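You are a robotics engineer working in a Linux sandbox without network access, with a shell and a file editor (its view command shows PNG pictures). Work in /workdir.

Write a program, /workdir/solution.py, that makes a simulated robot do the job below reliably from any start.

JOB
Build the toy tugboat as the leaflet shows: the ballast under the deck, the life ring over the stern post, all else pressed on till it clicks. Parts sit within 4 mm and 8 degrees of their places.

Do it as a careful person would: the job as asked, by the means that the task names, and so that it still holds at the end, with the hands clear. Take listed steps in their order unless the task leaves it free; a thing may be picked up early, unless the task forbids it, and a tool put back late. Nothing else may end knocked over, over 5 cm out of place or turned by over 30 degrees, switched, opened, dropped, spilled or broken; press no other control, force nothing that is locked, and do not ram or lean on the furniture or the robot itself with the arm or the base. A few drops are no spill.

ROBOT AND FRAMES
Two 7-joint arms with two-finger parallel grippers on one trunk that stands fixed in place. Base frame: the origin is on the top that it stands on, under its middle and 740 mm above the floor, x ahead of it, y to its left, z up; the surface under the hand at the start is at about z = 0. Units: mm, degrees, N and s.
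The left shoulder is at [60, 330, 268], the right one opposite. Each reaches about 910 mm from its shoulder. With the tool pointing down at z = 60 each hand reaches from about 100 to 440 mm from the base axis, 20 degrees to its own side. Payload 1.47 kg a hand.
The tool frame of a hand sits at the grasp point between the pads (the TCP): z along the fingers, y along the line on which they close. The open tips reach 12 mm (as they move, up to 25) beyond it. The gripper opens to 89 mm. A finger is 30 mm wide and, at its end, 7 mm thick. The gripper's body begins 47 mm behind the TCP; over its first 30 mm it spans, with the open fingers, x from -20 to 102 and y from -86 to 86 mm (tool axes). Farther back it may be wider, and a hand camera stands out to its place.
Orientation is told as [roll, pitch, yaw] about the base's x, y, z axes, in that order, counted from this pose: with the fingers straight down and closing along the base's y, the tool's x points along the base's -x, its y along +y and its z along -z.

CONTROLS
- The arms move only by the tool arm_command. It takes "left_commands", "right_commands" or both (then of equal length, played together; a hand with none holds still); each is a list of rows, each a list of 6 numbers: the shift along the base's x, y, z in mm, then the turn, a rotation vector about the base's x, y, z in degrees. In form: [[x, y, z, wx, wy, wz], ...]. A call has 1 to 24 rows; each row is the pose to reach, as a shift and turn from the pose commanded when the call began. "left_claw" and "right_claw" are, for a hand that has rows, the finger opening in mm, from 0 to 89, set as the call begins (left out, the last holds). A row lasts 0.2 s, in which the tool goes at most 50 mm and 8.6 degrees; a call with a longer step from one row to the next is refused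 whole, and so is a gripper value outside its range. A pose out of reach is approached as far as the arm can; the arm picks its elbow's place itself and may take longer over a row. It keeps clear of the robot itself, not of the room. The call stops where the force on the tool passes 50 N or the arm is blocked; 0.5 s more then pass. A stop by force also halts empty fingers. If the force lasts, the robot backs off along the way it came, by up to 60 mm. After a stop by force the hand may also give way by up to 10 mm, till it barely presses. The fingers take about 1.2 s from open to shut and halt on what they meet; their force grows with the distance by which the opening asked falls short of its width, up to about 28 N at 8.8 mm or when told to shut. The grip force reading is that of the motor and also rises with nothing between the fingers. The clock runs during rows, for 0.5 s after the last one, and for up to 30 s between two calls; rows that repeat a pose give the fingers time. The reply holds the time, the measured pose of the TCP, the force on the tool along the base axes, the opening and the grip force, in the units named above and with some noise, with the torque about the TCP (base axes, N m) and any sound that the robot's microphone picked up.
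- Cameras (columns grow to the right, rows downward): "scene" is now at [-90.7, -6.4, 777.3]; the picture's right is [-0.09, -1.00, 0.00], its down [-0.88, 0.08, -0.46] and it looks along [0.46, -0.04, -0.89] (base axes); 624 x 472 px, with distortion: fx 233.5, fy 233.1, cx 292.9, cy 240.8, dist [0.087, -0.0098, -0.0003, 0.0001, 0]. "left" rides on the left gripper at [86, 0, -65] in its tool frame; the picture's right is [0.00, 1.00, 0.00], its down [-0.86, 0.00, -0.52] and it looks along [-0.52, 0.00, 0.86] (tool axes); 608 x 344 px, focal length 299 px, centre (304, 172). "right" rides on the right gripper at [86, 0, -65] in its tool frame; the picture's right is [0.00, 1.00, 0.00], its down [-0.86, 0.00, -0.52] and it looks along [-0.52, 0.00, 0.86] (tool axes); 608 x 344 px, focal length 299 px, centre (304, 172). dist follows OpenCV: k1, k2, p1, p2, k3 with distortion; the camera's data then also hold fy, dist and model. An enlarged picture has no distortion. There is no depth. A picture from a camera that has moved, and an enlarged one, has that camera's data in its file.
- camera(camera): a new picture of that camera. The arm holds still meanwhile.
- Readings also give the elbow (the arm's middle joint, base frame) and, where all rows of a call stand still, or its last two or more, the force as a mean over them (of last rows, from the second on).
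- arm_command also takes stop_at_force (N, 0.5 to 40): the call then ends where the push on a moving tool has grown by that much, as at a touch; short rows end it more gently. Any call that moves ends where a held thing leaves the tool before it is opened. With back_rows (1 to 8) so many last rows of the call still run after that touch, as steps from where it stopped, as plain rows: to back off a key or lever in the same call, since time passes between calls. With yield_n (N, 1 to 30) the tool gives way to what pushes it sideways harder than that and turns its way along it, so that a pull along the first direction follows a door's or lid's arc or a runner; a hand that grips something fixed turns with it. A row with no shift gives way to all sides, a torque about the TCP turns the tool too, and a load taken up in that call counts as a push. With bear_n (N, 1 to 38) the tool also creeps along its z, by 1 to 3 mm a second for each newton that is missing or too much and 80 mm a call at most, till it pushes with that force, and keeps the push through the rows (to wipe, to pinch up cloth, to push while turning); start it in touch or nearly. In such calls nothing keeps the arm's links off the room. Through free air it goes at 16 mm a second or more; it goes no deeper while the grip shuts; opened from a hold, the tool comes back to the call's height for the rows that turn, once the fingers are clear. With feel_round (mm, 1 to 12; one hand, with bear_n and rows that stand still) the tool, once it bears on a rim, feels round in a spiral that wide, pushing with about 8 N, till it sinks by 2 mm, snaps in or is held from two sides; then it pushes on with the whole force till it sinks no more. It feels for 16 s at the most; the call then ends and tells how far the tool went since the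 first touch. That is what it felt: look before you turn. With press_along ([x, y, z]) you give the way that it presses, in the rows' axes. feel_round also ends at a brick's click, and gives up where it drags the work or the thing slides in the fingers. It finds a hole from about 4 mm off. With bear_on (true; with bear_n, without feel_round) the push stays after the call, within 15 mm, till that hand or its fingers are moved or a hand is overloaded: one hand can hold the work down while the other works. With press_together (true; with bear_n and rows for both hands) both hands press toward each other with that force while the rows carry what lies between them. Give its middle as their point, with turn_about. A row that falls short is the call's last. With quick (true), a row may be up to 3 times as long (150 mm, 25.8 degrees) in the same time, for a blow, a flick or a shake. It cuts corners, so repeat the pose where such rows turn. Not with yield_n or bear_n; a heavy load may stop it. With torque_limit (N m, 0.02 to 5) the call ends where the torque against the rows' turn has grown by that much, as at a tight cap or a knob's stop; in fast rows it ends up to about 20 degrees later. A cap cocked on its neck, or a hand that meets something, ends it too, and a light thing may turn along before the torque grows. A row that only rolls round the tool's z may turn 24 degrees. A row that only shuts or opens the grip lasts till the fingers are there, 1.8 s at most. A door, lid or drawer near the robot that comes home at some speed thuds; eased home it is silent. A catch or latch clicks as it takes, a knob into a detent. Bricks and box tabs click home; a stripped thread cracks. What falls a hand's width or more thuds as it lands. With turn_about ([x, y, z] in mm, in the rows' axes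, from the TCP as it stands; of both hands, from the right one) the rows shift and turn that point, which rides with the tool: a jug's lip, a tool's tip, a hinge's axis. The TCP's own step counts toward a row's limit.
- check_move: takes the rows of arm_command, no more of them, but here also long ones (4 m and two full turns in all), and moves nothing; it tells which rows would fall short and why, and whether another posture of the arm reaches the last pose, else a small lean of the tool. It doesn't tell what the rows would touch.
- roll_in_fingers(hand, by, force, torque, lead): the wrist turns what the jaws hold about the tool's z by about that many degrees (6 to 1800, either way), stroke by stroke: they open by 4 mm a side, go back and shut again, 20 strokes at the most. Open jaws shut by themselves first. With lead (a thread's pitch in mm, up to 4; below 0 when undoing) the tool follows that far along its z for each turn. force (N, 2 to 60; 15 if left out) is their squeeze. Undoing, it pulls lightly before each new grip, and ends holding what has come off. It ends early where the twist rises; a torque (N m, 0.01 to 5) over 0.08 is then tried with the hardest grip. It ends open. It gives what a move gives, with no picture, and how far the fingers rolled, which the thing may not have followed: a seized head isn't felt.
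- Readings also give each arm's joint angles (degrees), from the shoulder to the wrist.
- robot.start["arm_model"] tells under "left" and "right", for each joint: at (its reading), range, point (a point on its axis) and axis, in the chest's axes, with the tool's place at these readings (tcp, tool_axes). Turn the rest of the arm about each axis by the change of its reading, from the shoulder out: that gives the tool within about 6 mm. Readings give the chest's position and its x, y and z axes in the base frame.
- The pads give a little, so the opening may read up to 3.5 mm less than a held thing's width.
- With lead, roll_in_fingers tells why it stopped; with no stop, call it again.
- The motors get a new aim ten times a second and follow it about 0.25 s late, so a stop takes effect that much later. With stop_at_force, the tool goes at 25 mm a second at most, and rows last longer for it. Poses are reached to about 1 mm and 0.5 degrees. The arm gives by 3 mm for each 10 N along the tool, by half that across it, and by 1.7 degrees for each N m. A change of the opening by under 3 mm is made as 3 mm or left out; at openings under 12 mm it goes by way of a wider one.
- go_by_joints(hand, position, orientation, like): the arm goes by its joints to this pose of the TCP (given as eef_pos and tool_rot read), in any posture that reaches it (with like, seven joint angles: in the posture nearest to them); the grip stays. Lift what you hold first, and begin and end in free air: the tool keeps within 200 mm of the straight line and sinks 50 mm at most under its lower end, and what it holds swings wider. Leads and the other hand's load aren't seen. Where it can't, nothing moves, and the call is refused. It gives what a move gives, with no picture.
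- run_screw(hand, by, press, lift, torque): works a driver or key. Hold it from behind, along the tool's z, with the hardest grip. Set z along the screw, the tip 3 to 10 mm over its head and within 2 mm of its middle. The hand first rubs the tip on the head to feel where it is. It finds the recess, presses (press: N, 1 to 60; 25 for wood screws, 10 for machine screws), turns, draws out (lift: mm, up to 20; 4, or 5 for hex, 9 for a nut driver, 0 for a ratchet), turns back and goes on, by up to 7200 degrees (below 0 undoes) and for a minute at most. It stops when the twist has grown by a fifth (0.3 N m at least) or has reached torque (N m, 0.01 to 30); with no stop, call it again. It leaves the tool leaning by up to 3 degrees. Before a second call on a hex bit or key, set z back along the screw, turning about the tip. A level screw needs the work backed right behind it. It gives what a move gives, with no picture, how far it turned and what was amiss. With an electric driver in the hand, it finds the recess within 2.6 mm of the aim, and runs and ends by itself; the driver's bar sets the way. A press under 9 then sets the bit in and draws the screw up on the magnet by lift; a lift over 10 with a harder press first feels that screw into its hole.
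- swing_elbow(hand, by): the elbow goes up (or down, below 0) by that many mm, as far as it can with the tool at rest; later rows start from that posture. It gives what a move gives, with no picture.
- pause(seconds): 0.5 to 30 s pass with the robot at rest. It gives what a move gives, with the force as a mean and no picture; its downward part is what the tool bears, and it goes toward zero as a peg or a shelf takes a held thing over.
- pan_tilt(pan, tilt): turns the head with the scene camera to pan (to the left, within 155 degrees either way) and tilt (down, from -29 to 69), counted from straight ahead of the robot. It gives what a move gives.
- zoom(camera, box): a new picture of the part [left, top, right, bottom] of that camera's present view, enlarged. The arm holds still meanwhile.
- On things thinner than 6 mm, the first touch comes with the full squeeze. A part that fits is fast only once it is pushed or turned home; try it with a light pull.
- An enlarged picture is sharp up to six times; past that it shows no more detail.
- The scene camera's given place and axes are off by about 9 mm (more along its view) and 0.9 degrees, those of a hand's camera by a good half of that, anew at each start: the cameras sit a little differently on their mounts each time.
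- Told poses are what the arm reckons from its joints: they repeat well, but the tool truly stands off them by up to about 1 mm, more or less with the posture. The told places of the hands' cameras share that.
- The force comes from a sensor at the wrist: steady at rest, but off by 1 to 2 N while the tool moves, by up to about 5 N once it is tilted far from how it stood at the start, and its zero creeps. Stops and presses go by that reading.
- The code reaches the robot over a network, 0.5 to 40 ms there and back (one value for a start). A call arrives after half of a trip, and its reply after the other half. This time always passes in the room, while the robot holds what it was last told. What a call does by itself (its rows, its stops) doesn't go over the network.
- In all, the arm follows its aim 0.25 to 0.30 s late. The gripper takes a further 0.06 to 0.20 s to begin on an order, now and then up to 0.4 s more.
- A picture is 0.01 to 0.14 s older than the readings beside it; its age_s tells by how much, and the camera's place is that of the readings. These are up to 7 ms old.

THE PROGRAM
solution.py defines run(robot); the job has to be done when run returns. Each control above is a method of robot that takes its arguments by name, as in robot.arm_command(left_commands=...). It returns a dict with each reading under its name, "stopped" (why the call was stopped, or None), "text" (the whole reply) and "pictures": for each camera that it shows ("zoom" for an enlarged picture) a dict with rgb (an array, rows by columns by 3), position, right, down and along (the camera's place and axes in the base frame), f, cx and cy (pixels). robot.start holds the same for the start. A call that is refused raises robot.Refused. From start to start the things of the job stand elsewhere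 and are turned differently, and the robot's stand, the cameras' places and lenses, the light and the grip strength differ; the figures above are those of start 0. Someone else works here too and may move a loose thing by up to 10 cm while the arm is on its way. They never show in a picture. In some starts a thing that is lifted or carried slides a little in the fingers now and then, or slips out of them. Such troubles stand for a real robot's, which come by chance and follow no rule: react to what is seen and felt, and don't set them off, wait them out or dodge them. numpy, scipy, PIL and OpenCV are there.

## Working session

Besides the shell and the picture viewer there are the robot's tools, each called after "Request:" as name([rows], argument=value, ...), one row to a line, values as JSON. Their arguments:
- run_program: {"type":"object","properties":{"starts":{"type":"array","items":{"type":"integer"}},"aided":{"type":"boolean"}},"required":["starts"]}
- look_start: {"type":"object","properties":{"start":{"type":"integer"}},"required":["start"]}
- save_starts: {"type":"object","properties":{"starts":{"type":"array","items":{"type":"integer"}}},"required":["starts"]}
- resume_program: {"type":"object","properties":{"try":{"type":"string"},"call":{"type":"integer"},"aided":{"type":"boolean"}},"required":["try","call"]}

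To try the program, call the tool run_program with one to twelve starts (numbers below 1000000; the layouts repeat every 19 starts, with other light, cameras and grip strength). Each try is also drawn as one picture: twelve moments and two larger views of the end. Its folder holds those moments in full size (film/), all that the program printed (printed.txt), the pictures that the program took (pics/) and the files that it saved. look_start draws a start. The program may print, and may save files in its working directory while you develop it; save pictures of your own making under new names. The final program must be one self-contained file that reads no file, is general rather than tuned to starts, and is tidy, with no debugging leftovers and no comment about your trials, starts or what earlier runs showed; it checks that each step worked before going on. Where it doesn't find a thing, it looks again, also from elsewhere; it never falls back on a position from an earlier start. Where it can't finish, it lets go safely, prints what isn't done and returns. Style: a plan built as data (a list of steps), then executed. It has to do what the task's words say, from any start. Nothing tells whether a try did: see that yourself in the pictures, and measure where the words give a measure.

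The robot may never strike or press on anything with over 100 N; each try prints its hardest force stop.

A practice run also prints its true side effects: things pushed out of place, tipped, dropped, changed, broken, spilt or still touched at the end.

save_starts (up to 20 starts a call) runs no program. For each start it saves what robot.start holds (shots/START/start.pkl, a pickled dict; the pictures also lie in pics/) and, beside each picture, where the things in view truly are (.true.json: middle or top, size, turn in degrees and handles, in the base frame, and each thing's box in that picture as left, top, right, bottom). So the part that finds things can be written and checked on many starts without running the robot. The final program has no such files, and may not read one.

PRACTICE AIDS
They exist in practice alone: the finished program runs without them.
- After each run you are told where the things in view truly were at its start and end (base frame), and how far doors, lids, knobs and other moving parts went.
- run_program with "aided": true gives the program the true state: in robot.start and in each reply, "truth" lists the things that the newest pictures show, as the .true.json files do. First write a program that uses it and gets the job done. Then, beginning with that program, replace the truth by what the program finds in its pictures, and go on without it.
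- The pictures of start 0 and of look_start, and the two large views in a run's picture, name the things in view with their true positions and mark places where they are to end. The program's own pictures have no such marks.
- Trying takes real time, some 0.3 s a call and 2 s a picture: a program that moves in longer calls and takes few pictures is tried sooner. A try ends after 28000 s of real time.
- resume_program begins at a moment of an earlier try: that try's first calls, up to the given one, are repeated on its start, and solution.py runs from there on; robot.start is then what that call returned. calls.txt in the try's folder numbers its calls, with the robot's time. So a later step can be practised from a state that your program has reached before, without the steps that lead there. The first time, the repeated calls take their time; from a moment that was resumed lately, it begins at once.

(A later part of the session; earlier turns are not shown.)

View /workdir/pics/a.png

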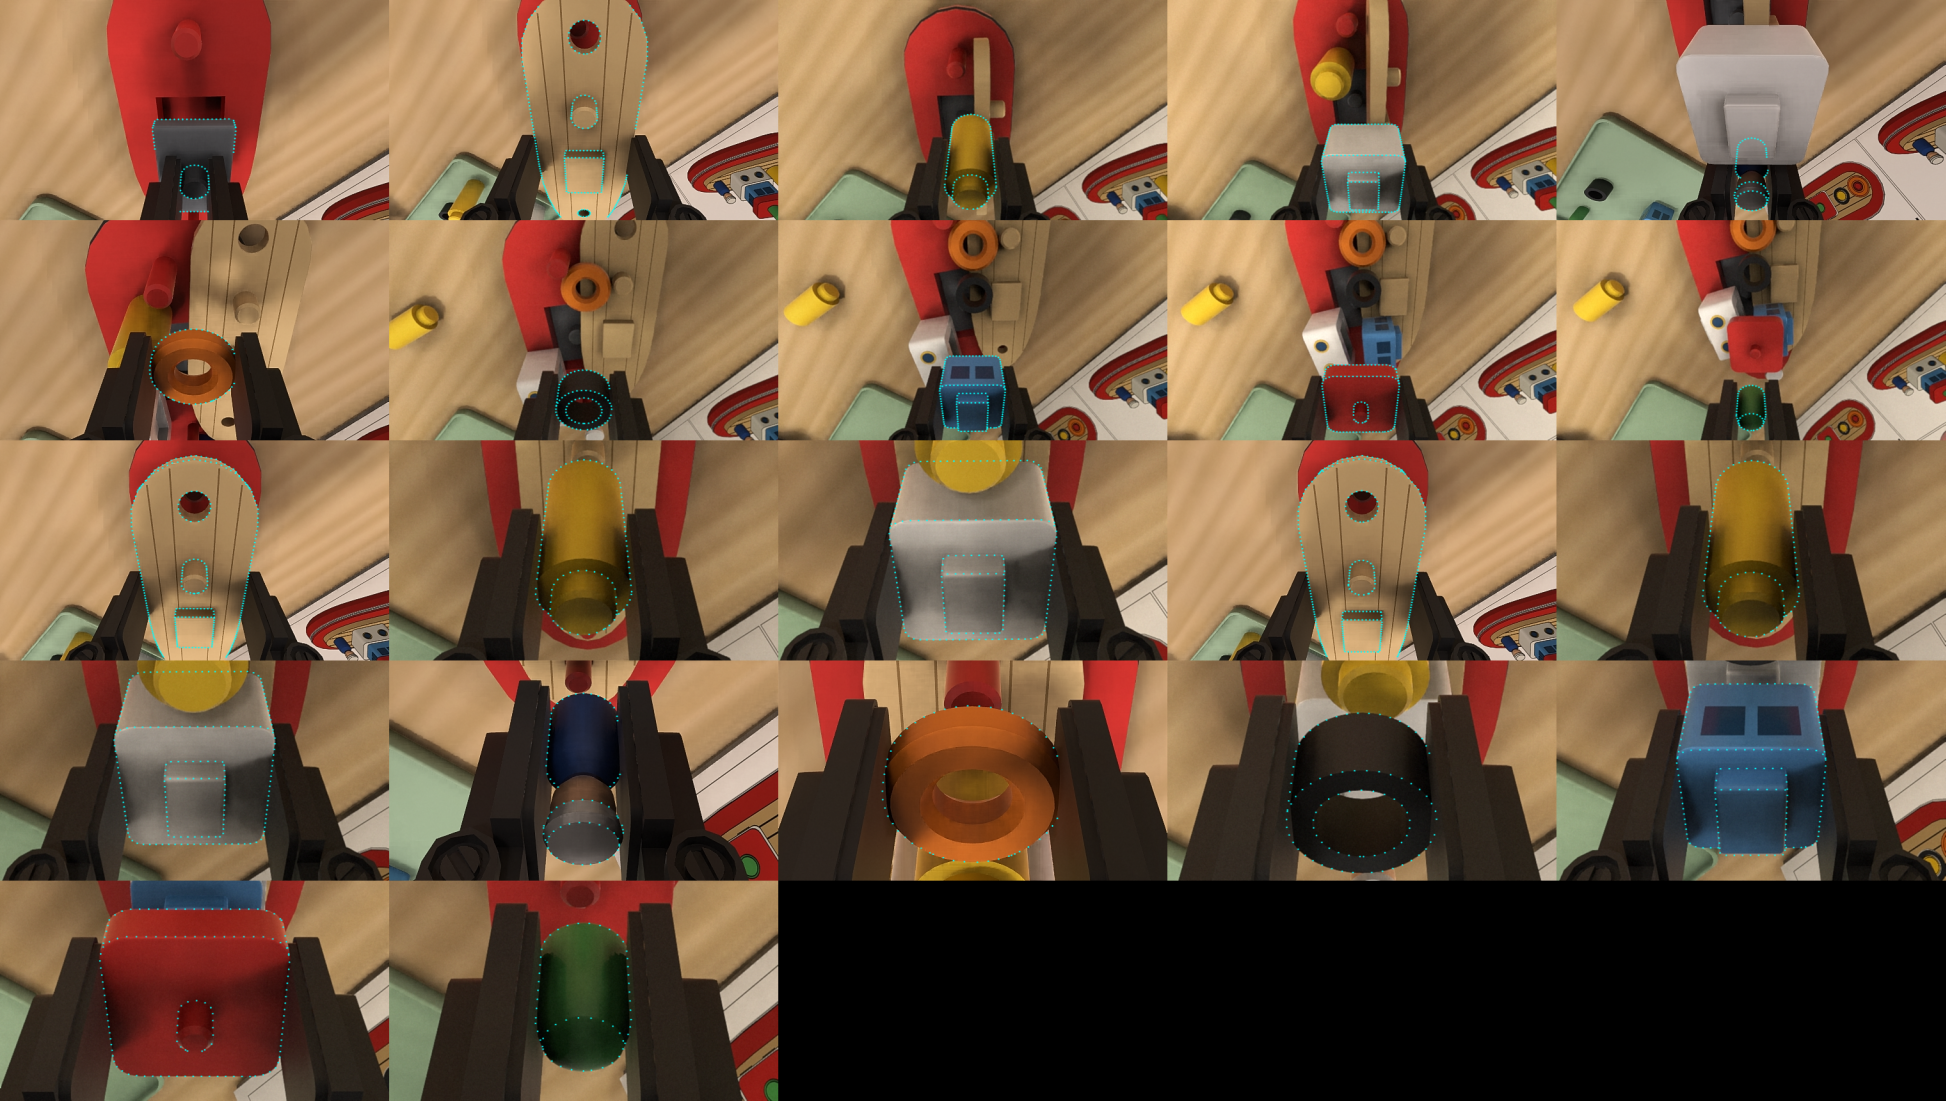

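```bash
cd /workdir && ls -la . src dev && cat src/10_geometry.py src/20_toy.py
```

```text
.:
total 72
drwxr-xr-x  9 agent agent  4096 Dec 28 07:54 .
drwxr-xr-x 22 root  root   4096 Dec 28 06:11 ..
drwxr-xr-x  2 agent agent  4096 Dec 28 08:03 dev
-rw-r--r--  1 agent agent   781 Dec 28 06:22 mont.py
drwxr-xr-x  3 agent agent  4096 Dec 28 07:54 old
drwxr-xr-x  2 agent agent  4096 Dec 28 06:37 pics
drwxr-xr-x 15 agent agent  4096 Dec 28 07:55 runs
drwxr-xr-x 21 agent agent  4096 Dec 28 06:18 shots
-rw-r--r--  1 agent agent   632 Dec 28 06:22 show.py
-rw-r--r--  1 agent agent 28649 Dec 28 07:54 solution.py
drwxr-xr-x  2 agent agent  4096 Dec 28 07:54 src
drwxr-xr-x  3 agent agent  4096 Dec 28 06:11 start0

dev:
total 120
drwxr-xr-x 2 agent agent 4096 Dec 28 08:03 .
drwxr-xr-x 9 agent agent 4096 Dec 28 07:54 ..
-rw-r--r-- 1 agent agent 2157 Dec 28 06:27 base.py
-rw-r--r-- 1 agent agent 1606 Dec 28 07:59 c1.py
-rw-r--r-- 1 agent agent 1167 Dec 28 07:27 dbg.py
-rw-r--r-- 1 agent agent 5579 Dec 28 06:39 dims.pkl
-rw-r--r-- 1 agent agent 8639 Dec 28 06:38 dims.py
-rw-r--r-- 1 agent agent 2717 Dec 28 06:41 dims2.pkl
-rw-r--r-- 1 agent agent 1434 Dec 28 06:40 dims2.py
-rw-r--r-- 1 agent agent  918 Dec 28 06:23 e1.py
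-rw-r--r-- 1 agent agent 1583 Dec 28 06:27 e2.py
-rw-r--r-- 1 agent agent 6176 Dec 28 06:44 e3.py
-rw-r--r-- 1 agent agent 5678 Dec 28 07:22 e4.py
-rw-r--r-- 1 agent agent 6571 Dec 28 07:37 e5.py
-rw-r--r-- 1 agent agent 2677 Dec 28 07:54 e6.py
-rw-r--r-- 1 agent agent 3087 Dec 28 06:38 geo.py
-rw-r--r-- 1 agent agent 1661 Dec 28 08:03 h1.py
-rw-r--r-- 1 agent agent 1673 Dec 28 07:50 layouts.py
-rw-r--r-- 1 agent agent 1137 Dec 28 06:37 m1.py
-rw-r--r-- 1 agent agent  920 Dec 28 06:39 m2.py
-rw-r--r-- 1 agent agent  852 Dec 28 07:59 off.py
-rw-r--r-- 1 agent agent  698 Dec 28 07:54 t_arm.py
-rw-r--r-- 1 agent agent 2144 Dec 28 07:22 truth1.py
-rw-r--r-- 1 agent agent  353 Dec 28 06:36 viewlog.py

src:
total 44
drwxr-xr-x 2 agent agent 4096 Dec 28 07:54 .
drwxr-xr-x 9 agent agent 4096 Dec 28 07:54 ..
-rw-r--r-- 1 agent agent 5033 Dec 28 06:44 10_geometry.py
-rw-r--r-- 1 agent agent 1546 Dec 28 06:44 20_toy.py
-rw-r--r-- 1 agent agent 9398 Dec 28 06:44 30_vision.py
-rw-r--r-- 1 agent agent 3733 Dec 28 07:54 38_arm.py
-rw-r--r-- 1 agent agent 5095 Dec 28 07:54 40_hand.py
"""Builds the toy tugboat as the leaflet shows. Units: mm, degrees, N."""
from dataclasses import dataclass

import cv2
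import numpy as np
from scipy.ndimage import gaussian_filter1d
from scipy.spatial.transform import Rotation


# ---------------------------------------------------------------- geometry

def frame(position=(0, 0, 0), turn=(0, 0, 0)):
    """A 4 x 4 pose from a position and a rotation vector."""
    pose = np.eye(4)
    pose[:3, :3] = Rotation.from_rotvec(np.array(turn, float), degrees=True).as_matrix()
    pose[:3, 3] = position
    return pose


def level(x, y, z, yaw=0.0):
    return frame((x, y, z), (0, 0, yaw))


def inverse(pose):
    return np.linalg.inv(pose)


def carry(pose, points):
    return np.asarray(points, float) @ pose[:3, :3].T + pose[:3, 3]


def shifted(pose, shift):
    return frame(shift) @ pose


def raised(pose, height):
    return shifted(pose, (0, 0, height))


def turn_of(pose):
    return Rotation.from_matrix(pose[:3, :3]).as_rotvec(degrees=True)


def yaw_of(pose):
    return np.degrees(np.arctan2(pose[1, 0], pose[0, 0]))


def lean_of(pose):
    return np.degrees(np.arccos(np.clip(pose[2, 2], -1, 1)))


def distance(a, b):
    return np.linalg.norm(a[:3, 3] - b[:3, 3])


def unit(vectors):
    return vectors / np.maximum(np.linalg.norm(vectors, axis=-1, keepdims=True), 1e-9)


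def circle(radius, x=0.0, corners=24):
    angles = np.arange(corners) * 2 * np.pi / corners
    return np.c_[x + radius * np.cos(angles), radius * np.sin(angles)]


def oblong(length, width, radius, x=0.0, y=0.0):
    arcs = []
    for k, (sx, sy) in enumerate([(1, 1), (-1, 1), (-1, -1), (1, -1)]):
        angles = np.radians(90 * k + np.linspace(0, 90, 4))
        arcs.append(np.c_[x + sx * (length / 2 - radius) + radius * np.cos(angles),
                          y + sy * (width / 2 - radius) + radius * np.sin(angles)])
    return np.vstack(arcs)


def boat_line(stern, bow, width, shoulder):
    """The plan of hull and deck: a round stern and an elliptic bow."""
    fore, aft = np.radians(np.linspace(-90, 90, 15)), np.radians(np.linspace(90, 270, 11))
    half = width / 2
    return np.vstack([np.c_[shoulder + (bow - shoulder) * np.cos(fore), half * np.sin(fore)],
                      np.c_[stern + half + half * np.cos(aft), half * np.sin(aft)]])


class Solid:
    """A convex body through rings at rising heights. Its outline and its creases show in pictures."""

    def __init__(self, rings, creases=(), outlined=True):
        count, n = len(rings), len(rings[0][0])
        self.points = np.vstack([np.c_[ring, np.full(n, z)] for ring, z in rings])
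        grid = self.points.reshape(count, n, 3)
        ahead = np.roll(grid, -1, 1)
        sides = unit(np.cross(ahead[:-1] - grid[1:], ahead[1:] - grid[:-1]).reshape(-1, 3))
        self.normals = np.vstack([sides, [[0, 0, -1], [0, 0, 1]]])
        self.offsets = np.r_[(sides * grid[:-1].reshape(-1, 3)).sum(1), -rings[0][1], rings[-1][1]]
        edges, foot = [], (count - 1) * n
        for j in range(count):
            for i in range(n):
                k = j * n + i
                edges.append((k, j * n + (i + 1) % n, k - n if j else foot,
                              k if j < count - 1 else foot + 1, j in creases))
                if j < count - 1:
                    edges.append((k, k + n, j * n + (i - 1) % n, k, False))
        self.edges = np.array(edges, int)
        self.outlined = outlined

    def lines(self, eye):
        front = self.normals @ eye > self.offsets
        a, b = front[self.edges[:, 2]], front[self.edges[:, 3]]
        return self.points[self.edges[((a != b) & self.outlined) | ((a | b) & (self.edges[:, 4] > 0)), :2]]

    def hides(self, eye, points, margin):
        room = self.offsets + margin - self.normals @ eye
        rate = (points - eye) @ self.normals.T
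        reach = room / np.where(np.abs(rate) < 1e-9, 1e-9, rate)
        return np.where(rate < 0, reach, 0).max(1) < np.minimum(np.where(rate >= 0, reach, 1).min(1), 1)

    def clearance(self, points):
        return (points @ self.normals.T - self.offsets).max(-1)


class Rim:
    """The edge of a hole in a face that looks up (side 1) or down (side -1)."""

    def __init__(self, ring, z, side=1):
        self.points, self.side = np.c_[ring, np.full(len(ring), z)], side

    def lines(self, eye):
        lines = np.stack([self.points, np.roll(self.points, -1, 0)], 1)
        return lines if (eye[2] - self.points[0, 2]) * self.side > 0 else lines[:0]


def solids(shape):
    return [body for body in shape if isinstance(body, Solid)]


def prism(ring, low, high, **options):
    return Solid([(ring, low), (ring, high)], **options)


def turned(profile, x=0.0, **options):
    return Solid([(circle(radius, x), z) for radius, z in profile], **options)


def peg(radius, low, high, x=0.0):
    return turned([(radius, low), (radius, high - 1.1), (radius - 1.1, high)], x)


def stud(length, width, low, high, x=0.0):
    return prism(oblong(length, width, 1, x), low, high, creases=(1,))


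# ---------------------------------------------------------------- the toy
# A part's frame lies in the middle of its foot, x toward the bow. The hull's lies under its well.

SHAPES = {
    "hull": [prism(boat_line(-96, 100, 84, 11), 33, 35.7, creases=(1,), outlined=False),
             prism(boat_line(-94, 98, 82, 11), 0, 33, outlined=False),
             Rim(oblong(60, 40, 0.05), 35.7), peg(6, 35.7, 66, -64), peg(3.9, 35.7, 58, 58)],
    "ballast": [Solid([(oblong(56, 36, 0.5), 0), (oblong(58, 38, 1.5), 1), (oblong(58, 38, 1.5), 7.5),
                       (oblong(56, 36, 0.5), 8.5)]), peg(7, 8.5, 18.5)],
    "deck": [prism(boat_line(-82, 80, 54, 9), 0, 8.3, creases=(1,)), Rim(circle(6.6, -64), 8.3),
             Rim(circle(4.5, 58), 8.3), peg(5.9, 8.3, 20, -32), stud(29.6, 21.6, 8.3, 14, 12)],
    "funnel": [turned([(12, 0), (12, 42.2)]), peg(8, 42.2, 49)],
    "cabin": [prism(oblong(48, 42, 4.6), 0, 26, creases=(1,)), stud(23.8, 15.7, 26, 32)],
    "sailor": [turned([(9, 0), (9, 16.8), (5, 22)]), turned([(5, 22), (7, 26), (7, 31)], outlined=False),
               turned([(7.4, 31), (8.3, 33.3), (7.3, 36)], creases=(2,))],
    "ring": [turned([(13.8, 0), (16, 2.2), (16, 7.4), (13.8, 9.6)])],
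    "funnel top": [turned([(13, 0), (13, 14)], creases=(1,)), Rim(circle(8.4), 14)],
    "wheelhouse": [prism(oblong(36, 34, 3.8), 0, 24, creases=(1,)), stud(24, 15.9, 24, 30)],
    "roof": [prism(oblong(44, 40, 6), 0, 9.5, creases=(1,)), peg(3.9, 9.5, 18)],
    "lamp": [turned([(8, 0), (8, 15.5), (6.6, 20)], creases=(2,))],
}
```

```bash
cd /workdir && cat src/30_vision.py src/38_arm.py src/40_hand.py
```

```text
# ---------------------------------------------------------------- measuring in pictures

DOWN = np.diag([-1.0, 1.0, -1.0, 1.0])
CAMERA_MOUNT = np.array([[0, -0.856, -0.517, 86.2], [1, 0, 0, 0], [0, -0.517, 0.856, -64.0], [0, 0, 0, 1]])
FINGER_WIDTH = 30.0


def finger_reach(gap):
    """How far the finger tips reach beyond the TCP; the fingers swing on links of 55 mm."""
    return np.sqrt(55.0 ** 2 - (gap / 2 - 9.0) ** 2) - 30.0


def finger_shapes(gap):
    """Both fingers in the tool's frame, a little larger than they are but for their pads."""
    tip = finger_reach(gap)
    return [Solid([(oblong(FINGER_WIDTH + 3, thick, 0.3, 0, side * (gap / 2 + 0.8 + thick / 2)), tip - back)
                   for thick, back in ((42, 75), (9, -1.5))]) for side in (-1, 1)]


class View:
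    """A hand camera's picture. The hand's `mount` corrects the place that the robot tells."""

    def __init__(self, picture, hand):
        self.hand, self.gap = hand, hand.gap
        self.rgb = picture["rgb"]
        self.lab = cv2.cvtColor(self.rgb.astype(np.float32) / 255, cv2.COLOR_RGB2Lab)
        self.f, self.centre = picture["f"], np.array([picture["cx"], picture["cy"]]) - 0.5
        self.told = np.eye(4)
        self.told[:3, :3] = Rotation.from_matrix(
            np.c_[picture["right"], picture["down"], picture["along"]]).as_matrix()
        self.told[:3, 3] = picture["position"]
        self.tool = self.told @ inverse(CAMERA_MOUNT)

    @property
    def pose(self):
        return self.told @ self.hand.mount

    @property
    def fingers(self):
        return finger_shapes(self.gap), self.tool

    def project(self, points):
        local = carry(inverse(self.pose), points)
        return local[..., :2] / np.maximum(local[..., 2:], 1.0) * self.f + self.centre

    def rays(self, pixels):
        flat = (np.asarray(pixels, float) - self.centre) / self.f
        return np.concatenate([flat, np.ones_like(flat[..., :1])], -1)

    def inside(self, pixels, border=0):
        return ((pixels >= border) & (pixels <= np.array(self.rgb.shape[1::-1]) - 1 - border)).all(-1)

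    def scale(self, pose):
        """Pixels to the millimetre at a thing."""
        return self.f / max(carry(inverse(self.pose), pose[:3, 3])[2], 60.0)

    def hidden(self, points, things, margin=0.3):
        hidden = np.zeros(len(points), bool)
        for shape, pose in things:
            back = inverse(pose)
            eye, local = carry(back, self.pose[:3, 3]), carry(back, points)
            for body in solids(shape):
                hidden |= body.hides(eye, local, margin)
        return hidden

    def outline(self, shape, pose, others=(), step=1.5):
        """Points on a thing's visible edges, in its own frame, with their pixels and the edges' normals."""
        eye = carry(inverse(pose), self.pose[:3, 3])
        lines = np.vstack([body.lines(eye) for body in shape])
        ends = np.cumsum(np.linalg.norm(lines[:, 1] - lines[:, 0], axis=1))
        marks = np.arange(step / 2, ends[-1], step)
        index = np.searchsorted(ends, marks)
        along = unit(lines[index, 1] - lines[index, 0])
        points = lines[index, 1] - along * (ends[index] - marks)[:, None]
        placed = carry(pose, points)
        pixels = self.project(placed)
        normals = unit(self.project(carry(pose, points + 0.1 * along)) - pixels)[:, ::-1] * [1, -1]
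        keep = (self.inside(pixels, 4) & ~self.hidden(placed, [(shape, pose)], -0.25)
                & ~self.hidden(placed, [self.fingers, *others]))
        return points[keep], pixels[keep], normals[keep]

    def edges(self, pixels, normals, reach):
        """How far along each normal the likeliest edge lies, and how clear it is (0: none)."""
        steps = np.arange(-reach - 4, reach + 4.01, 0.5)
        profile = 0
        for side in (-1.5, 0, 1.5):
            grid = (pixels + side * normals[:, ::-1] * [1, -1])[:, None] + steps[:, None] * normals[:, None]
            profile = profile + cv2.remap(self.lab, grid.astype(np.float32), None, cv2.INTER_CUBIC,
                                          borderMode=cv2.BORDER_REPLICATE) / 3
        slope = 2 * np.linalg.norm(gaussian_filter1d(profile, 1.8, axis=1, order=1), axis=2)
        peaks = ((slope >= np.roll(slope, 1, 1)) & (slope > np.roll(slope, -1, 1))
                 & (np.abs(steps) <= reach) & (slope > 0.9))
        merit = peaks * np.sqrt(slope) * np.exp(-0.5 * (steps / (0.6 * reach)) ** 2)
        rows, best = np.arange(len(pixels)), np.clip(merit.argmax(1), 1, len(steps) - 2)
        before, at, after = (slope[rows, best + k] for k in (-1, 0, 1))
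        offsets = steps[best] + 0.25 * (before - after) / np.minimum(before - 2 * at + after, -1e-6)
        clear = (merit.max(1) > 0) * np.minimum(at / 5, 1)
        return np.where(clear > 0, offsets, 0), clear

    def match(self, shape, pose, others, reach):
        """Model points with the planes of sight (camera axes) in which the picture shows their edges."""
        points, pixels, normals = self.outline(shape, pose, others)
        if not len(points):
            return points, points, np.zeros(0)
        offsets, weights = self.edges(pixels, normals, max(1.5, reach * self.scale(pose)))
        found = pixels + offsets[:, None] * normals
        return points, unit(np.cross(self.rays(found), self.rays(found + normals[:, ::-1] * [1, -1]))), weights

    def align(self, shape, pose, others, reach):
        """The shift of up to `reach` mm, in pixels, that lays the most of an outline on edges, and its score."""
        _, pixels, normals = self.outline(shape, pose, others, step=2.0)
        if len(pixels) < 10:
            return np.zeros(2), 0.0
        shrink = min(1.0, 1.4 / self.scale(pose))
        small = cv2.GaussianBlur(cv2.resize(self.lab, None, fx=shrink, fy=shrink, interpolation=cv2.INTER_AREA),
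                                 (0, 0), 0.8) * np.float32([0.6, 1, 1])
        span = int(reach * self.scale(pose) * shrink) + 1
        slopes = [np.pad(np.gradient(small, axis=axis), ((span, span + 1), (span, span + 1), (0, 0)))
                  for axis in (1, 0)]
        score = np.zeros((2 * span + 1, 2 * span + 1))
        for (u, v), (nu, nv) in zip(np.round((pixels + 0.5) * shrink - 0.5).astype(int), normals):
            gu, gv = (slope[v:v + 2 * span + 1, u:u + 2 * span + 1] for slope in slopes)
            across = np.linalg.norm(gu * nu + gv * nv, axis=2) - np.linalg.norm(gu * nv - gv * nu, axis=2)
            score += np.tanh(across / 3)
        v, u = np.unravel_index(score.argmax(), score.shape)
        return (np.array([u, v]) - span) / shrink, score.max() / len(pixels)

    def slide(self, pose, shift, normal=(0, 0, 1)):
        """The pose moved within a plane so that it shifts by so many pixels."""
        eye = self.pose[:3, 3]
        ray = self.pose[:3, :3] @ self.rays(self.project(pose[:3, 3]) + shift)
        return shifted(pose, eye + ray * ((pose[:3, 3] - eye) @ normal) / (ray @ normal) - pose[:3, 3])


def motion_rows(planes, points, basis):
    """How the distances of points from planes grow as the points shift and turn in a basis."""
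    axes = basis[:3, :3]
    return np.c_[planes @ axes, np.cross(points - basis[:3, 3], planes) @ axes * np.pi / 180]


def fit(views, shape, pose, spread, others=(), basis=None, prior=None, reaches=(2.5, 1.5, 1.0, 0.6), mount=None):
    """Fits a thing's edges to pictures. Gives its pose and the share of its outline that lies on edges.

    `spread` tells how far it may be off `prior` along and about the axes of `basis`; with `mount`, the
    same for the camera on its hand, which is then corrected as well."""
    prior = pose if prior is None else prior
    basis = prior if basis is None else basis
    hand = views[0].hand
    stiffness = 1 / np.r_[spread, mount if mount is not None else np.full(6, 1e-4)] ** 2
    share = 0.0
    for reach in reaches:
        matches = [view.match(shape, pose, others, reach) for view in views]
        if sum(len(points) for points, _, _ in matches) < 12:
            return pose, 0.0
        for _ in range(4):
            moved = pose @ inverse(prior) @ basis
            rows, errors = [], []
            for view, (points, planes, _) in zip(views, matches):
                camera, placed = view.pose, carry(pose, points)
                planes = planes @ camera[:3, :3].T
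                rows.append(np.c_[motion_rows(planes, placed, moved), -motion_rows(planes, placed, camera)])
                errors.append(((placed - camera[:3, 3]) * planes).sum(1))
            rows, errors = np.vstack(rows), np.concatenate(errors)
            clear = np.concatenate([weights for _, _, weights in matches])
            weights = clear / (1 + (3 * errors / reach) ** 2) / 0.3 ** 2
            off = inverse(basis) @ moved
            strain = np.r_[off[:3, 3], turn_of(off), np.zeros(6)]
            if mount is not None:
                strain[6:] = np.r_[hand.mount[:3, 3], turn_of(hand.mount)]
            step = -np.linalg.solve(rows.T * weights @ rows + np.diag(stiffness),
                                    rows.T * weights @ errors + stiffness * strain)
            pose = moved @ frame(step[:3], step[3:6]) @ inverse(moved) @ pose
            if mount is not None:
                hand.mount = hand.mount @ frame(step[6:9], step[9:])
        share = np.mean((clear > 0) & (np.abs(errors) < 0.6 * reach))
    return pose, share



# ---------------------------------------------------------------- what an arm can reach

OUTWARD = np.diag([1.0, -1.0, -1.0])


def wrap(angles):
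    return (np.asarray(angles) + 180.0) % 360.0 - 180.0


class Arm:
    """An arm's joints. A stance is a pose of its tool told round its foot: radius, bearing and height of
    the TCP, then twist (0: the camera outermost), tilt (above 0: the camera dips) and roll."""

    def __init__(self, start, side):
        model = start["arm_model"][side]
        chest, tool = frame(start["chest position"]), frame(model["tcp"])
        chest[:3, :3], tool[:3, :3] = np.transpose(start["chest axes"]), np.transpose(model["tool_axes"])
        self.at, self.limits = np.array(model["at"]), np.array(model["range"])
        self.points, self.axes = carry(chest, model["point"]), unit(np.array(model["axis"]) @ chest[:3, :3].T)
        self.tool, self.foot = chest @ tool, self.points[0] * [1, 1, 0]

    def poses(self, stances):
        radius, bearing, height, twist, tilt, roll = np.moveaxis(np.asarray(stances, float), -1, 0)
        poses = np.tile(np.eye(4), np.shape(radius) + (1, 1))
        angles = np.stack([bearing + twist, tilt, roll], -1)
        poses[..., :3, :3] = Rotation.from_euler("ZYX", angles, degrees=True).as_matrix() @ OUTWARD
        poses[..., :3, 3] = self.foot + np.stack(
            [radius * np.cos(np.radians(bearing)), radius * np.sin(np.radians(bearing)), height], -1)
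        return poses

    def stances(self, poses):
        x, y, height = np.moveaxis(poses[..., :3, 3] - self.foot, -1, 0)
        yaw, tilt, roll = Rotation.from_matrix(poses[..., :3, :3] @ OUTWARD).as_euler("ZYX", degrees=True).T
        bearing = np.degrees(np.arctan2(y, x))
        return np.stack([np.hypot(x, y), bearing, height, wrap(yaw - bearing), tilt, roll], -1)

    def forward(self, joints):
        """The tool's poses, and the joints' points and axes, for rows of joint angles."""
        link, points, axes = np.tile(np.eye(4), (len(joints), 1, 1)), [], []
        for angle, point, axis in zip((joints - self.at).T, self.points, self.axes):
            points.append(link[:, :3, :3] @ point + link[:, :3, 3])
            axes.append(link[:, :3, :3] @ axis)
            step = np.tile(np.eye(4), (len(joints), 1, 1))
            step[:, :3, :3] = Rotation.from_rotvec(np.outer(angle, axis), degrees=True).as_matrix()
            step[:, :3, 3] = point - step[:, :3, :3] @ point
            link = link @ step
        return link @ self.tool, np.stack(points, 1), np.stack(axes, 1)

    def solve(self, poses):
        """Joint angles with the elbow up for tool poses, and by how much they fall short."""
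        radius, bearing, _, twist, _, _ = self.stances(poses).T
        way, out = self.axes[0, 2], np.clip((radius - 200) / 500, 0, 1)
        joints = np.c_[way * bearing, 85 * out - 20, 0 * out, 175 - 125 * out, 0 * out, 5 + 60 * out, -way * twist]
        for _ in range(30):
            tools, points, axes = self.forward(joints)
            turns = Rotation.from_matrix(poses[:, :3, :3] @ tools[:, :3, :3].transpose(0, 2, 1)).as_rotvec()
            errors = np.c_[poses[:, :3, 3] - tools[:, :3, 3], 300 * turns]
            rates = np.concatenate([np.cross(axes, tools[:, None, :3, 3] - points), 300 * axes], 2)
            rates *= np.array([1, 1, 0.5, 1, 1, 1, 1])[:, None]
            steps = rates @ np.linalg.solve(rates.transpose(0, 2, 1) @ rates + 400 * np.eye(6), errors[..., None])
            steps = np.degrees(steps[..., 0]) * [1, 1, 0.5, 1, 1, 1, 1]
            steps /= np.maximum(np.abs(steps).max(1, keepdims=True) / 20, 1)
            joints = np.clip(joints + steps, *self.limits.T)
        return joints, np.linalg.norm(errors, axis=1)

# ---------------------------------------------------------------- moving a hand

class Hand:
    """One arm with its gripper and camera."""

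    def __init__(self, robot, readings, side):
        self.robot, self.readings, self.side = robot, readings, side
        self.arm, self.mount = Arm(robot.start, side), np.eye(4)
        self.bias_shift, self.bias_turn = np.zeros(3), np.eye(3)
        self.learn_bias(View(robot.start["pictures"][side], self), 1.0)

    def reading(self, name):
        return np.array(self.readings[f"{self.side}_{name}"], float)

    @property
    def gap(self):
        return float(self.reading("finger_gap"))

    @property
    def joints(self):
        return self.reading("joint angles")

    @property
    def force(self):
        return self.reading("force")

    @property
    def pose(self):
        """The TCP, reckoned as the camera's place is."""
        pose = np.eye(4)
        turn = Rotation.from_euler("xyz", self.reading("tool_rot"), degrees=True).as_matrix()
        pose[:3, :3] = self.bias_turn @ turn @ DOWN[:3, :3]
        pose[:3, 3] = self.reading("eef_pos") + self.bias_shift
        return pose

    def learn_bias(self, view, weight):
        off = view.tool @ inverse(self.pose)
        self.bias_shift = self.bias_shift + weight * (view.tool - self.pose)[:3, 3]
        self.bias_turn = frame(turn=weight * turn_of(off))[:3, :3] @ self.bias_turn

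    def call(self, control, **arguments):
        reply = getattr(self.robot, control)(**arguments)
        self.readings.update({key: value for key, value in reply.items() if key != "pictures"})
        return reply

    def command(self, rows, claw=None, **options):
        options[f"{self.side}_commands"] = np.round(rows, 3).tolist()
        if claw is not None:
            options[f"{self.side}_claw"] = float(claw)
        return self.call("arm_command", **options)

    def row_to(self, goal):
        here = self.pose
        return np.r_[goal[:3, 3] - here[:3, 3], turn_of(goal @ inverse(here))]

    def move(self, goal, pace=40.0, claw=None, **options):
        """Goes straight to a pose at `pace` mm a row. Gives the reply."""
        while True:
            row = self.row_to(goal)
            count = int(max(np.linalg.norm(row[:3]) / pace, np.linalg.norm(row[3:]) / 8.0)) + 1
            reply = self.command([row * (k + 1) / count for k in range(min(count, 24))], claw, **options)
            if count <= 24 or reply["stopped"] or np.linalg.norm(self.row_to(goal)) > np.linalg.norm(row) - 1:
                return reply

    def rows_through(self, poses):
        """The rows of one call that lead through poses; their turn may pass half a circle."""
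        rows = np.array([self.row_to(pose) for pose in poses])
        for before, row in zip(rows, rows[1:]):
            if np.linalg.norm(row[3:] - before[3:]) > 180:
                row[3:] -= 360 * unit(row[3:])
        return rows

    def follow(self, path, claw=None):
        """Goes along finely spaced poses as fast as rows allow. Gives whether it got to the end."""
        while True:
            rows, chosen, last = self.rows_through(path), [], np.zeros(6)
            for k, row in enumerate(rows):
                ahead = rows[min(k + 1, len(rows) - 1)] - last
                if k == len(rows) - 1 or np.linalg.norm(ahead[:3]) > 46 or np.linalg.norm(ahead[3:]) > 8.3:
                    chosen, last = chosen + [k], row
            chosen = chosen[:24]
            reply = self.command(rows[chosen], claw)
            if reply["stopped"] or distance(self.pose, path[chosen[-1]]) > 8:
                return False
            path = path[chosen[-1] + 1:]
            if not len(path):
                return True

    def verdict(self, poses):
        rows = np.round(self.rows_through(poses), 3).tolist()
        return self.robot.check_move(**{f"{self.side}_commands": rows})["text"]

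    def grip(self, opening):
        return self.command([np.zeros(6)], opening)

    def look(self, at=None, size=None):
        """A picture; with points `at`, enlarged so that they and `size` mm around them fill it."""
        if at is None:
            view = View(self.call("camera", camera=self.side)["pictures"][self.side], self)
        else:
            lens = self.robot.start["pictures"][self.side]
            whole = np.array(lens["rgb"].shape[1::-1], float)
            local = carry(inverse(self.pose @ CAMERA_MOUNT @ self.mount), np.atleast_2d(at))
            depth = np.maximum(local[:, 2:], 40.0)
            pixels, rim = local[:, :2] / depth * lens["f"] + [lens["cx"], lens["cy"]], size / depth * lens["f"]
            low, high = np.clip((pixels - rim).min(0), 0, whole), np.clip((pixels + rim).max(0), 0, whole)
            extent = whole * np.clip(((high - low) / whole).max(), 0.2, 0.98)
            corner = np.clip((low + high - extent) / 2, 0, whole - extent)
            reply = self.call("zoom", camera=self.side, box=np.r_[corner, corner + extent].round(2).tolist())
            view = View(reply["pictures"]["zoom"], self)
        self.learn_bias(view, 0.3)
        return view
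```

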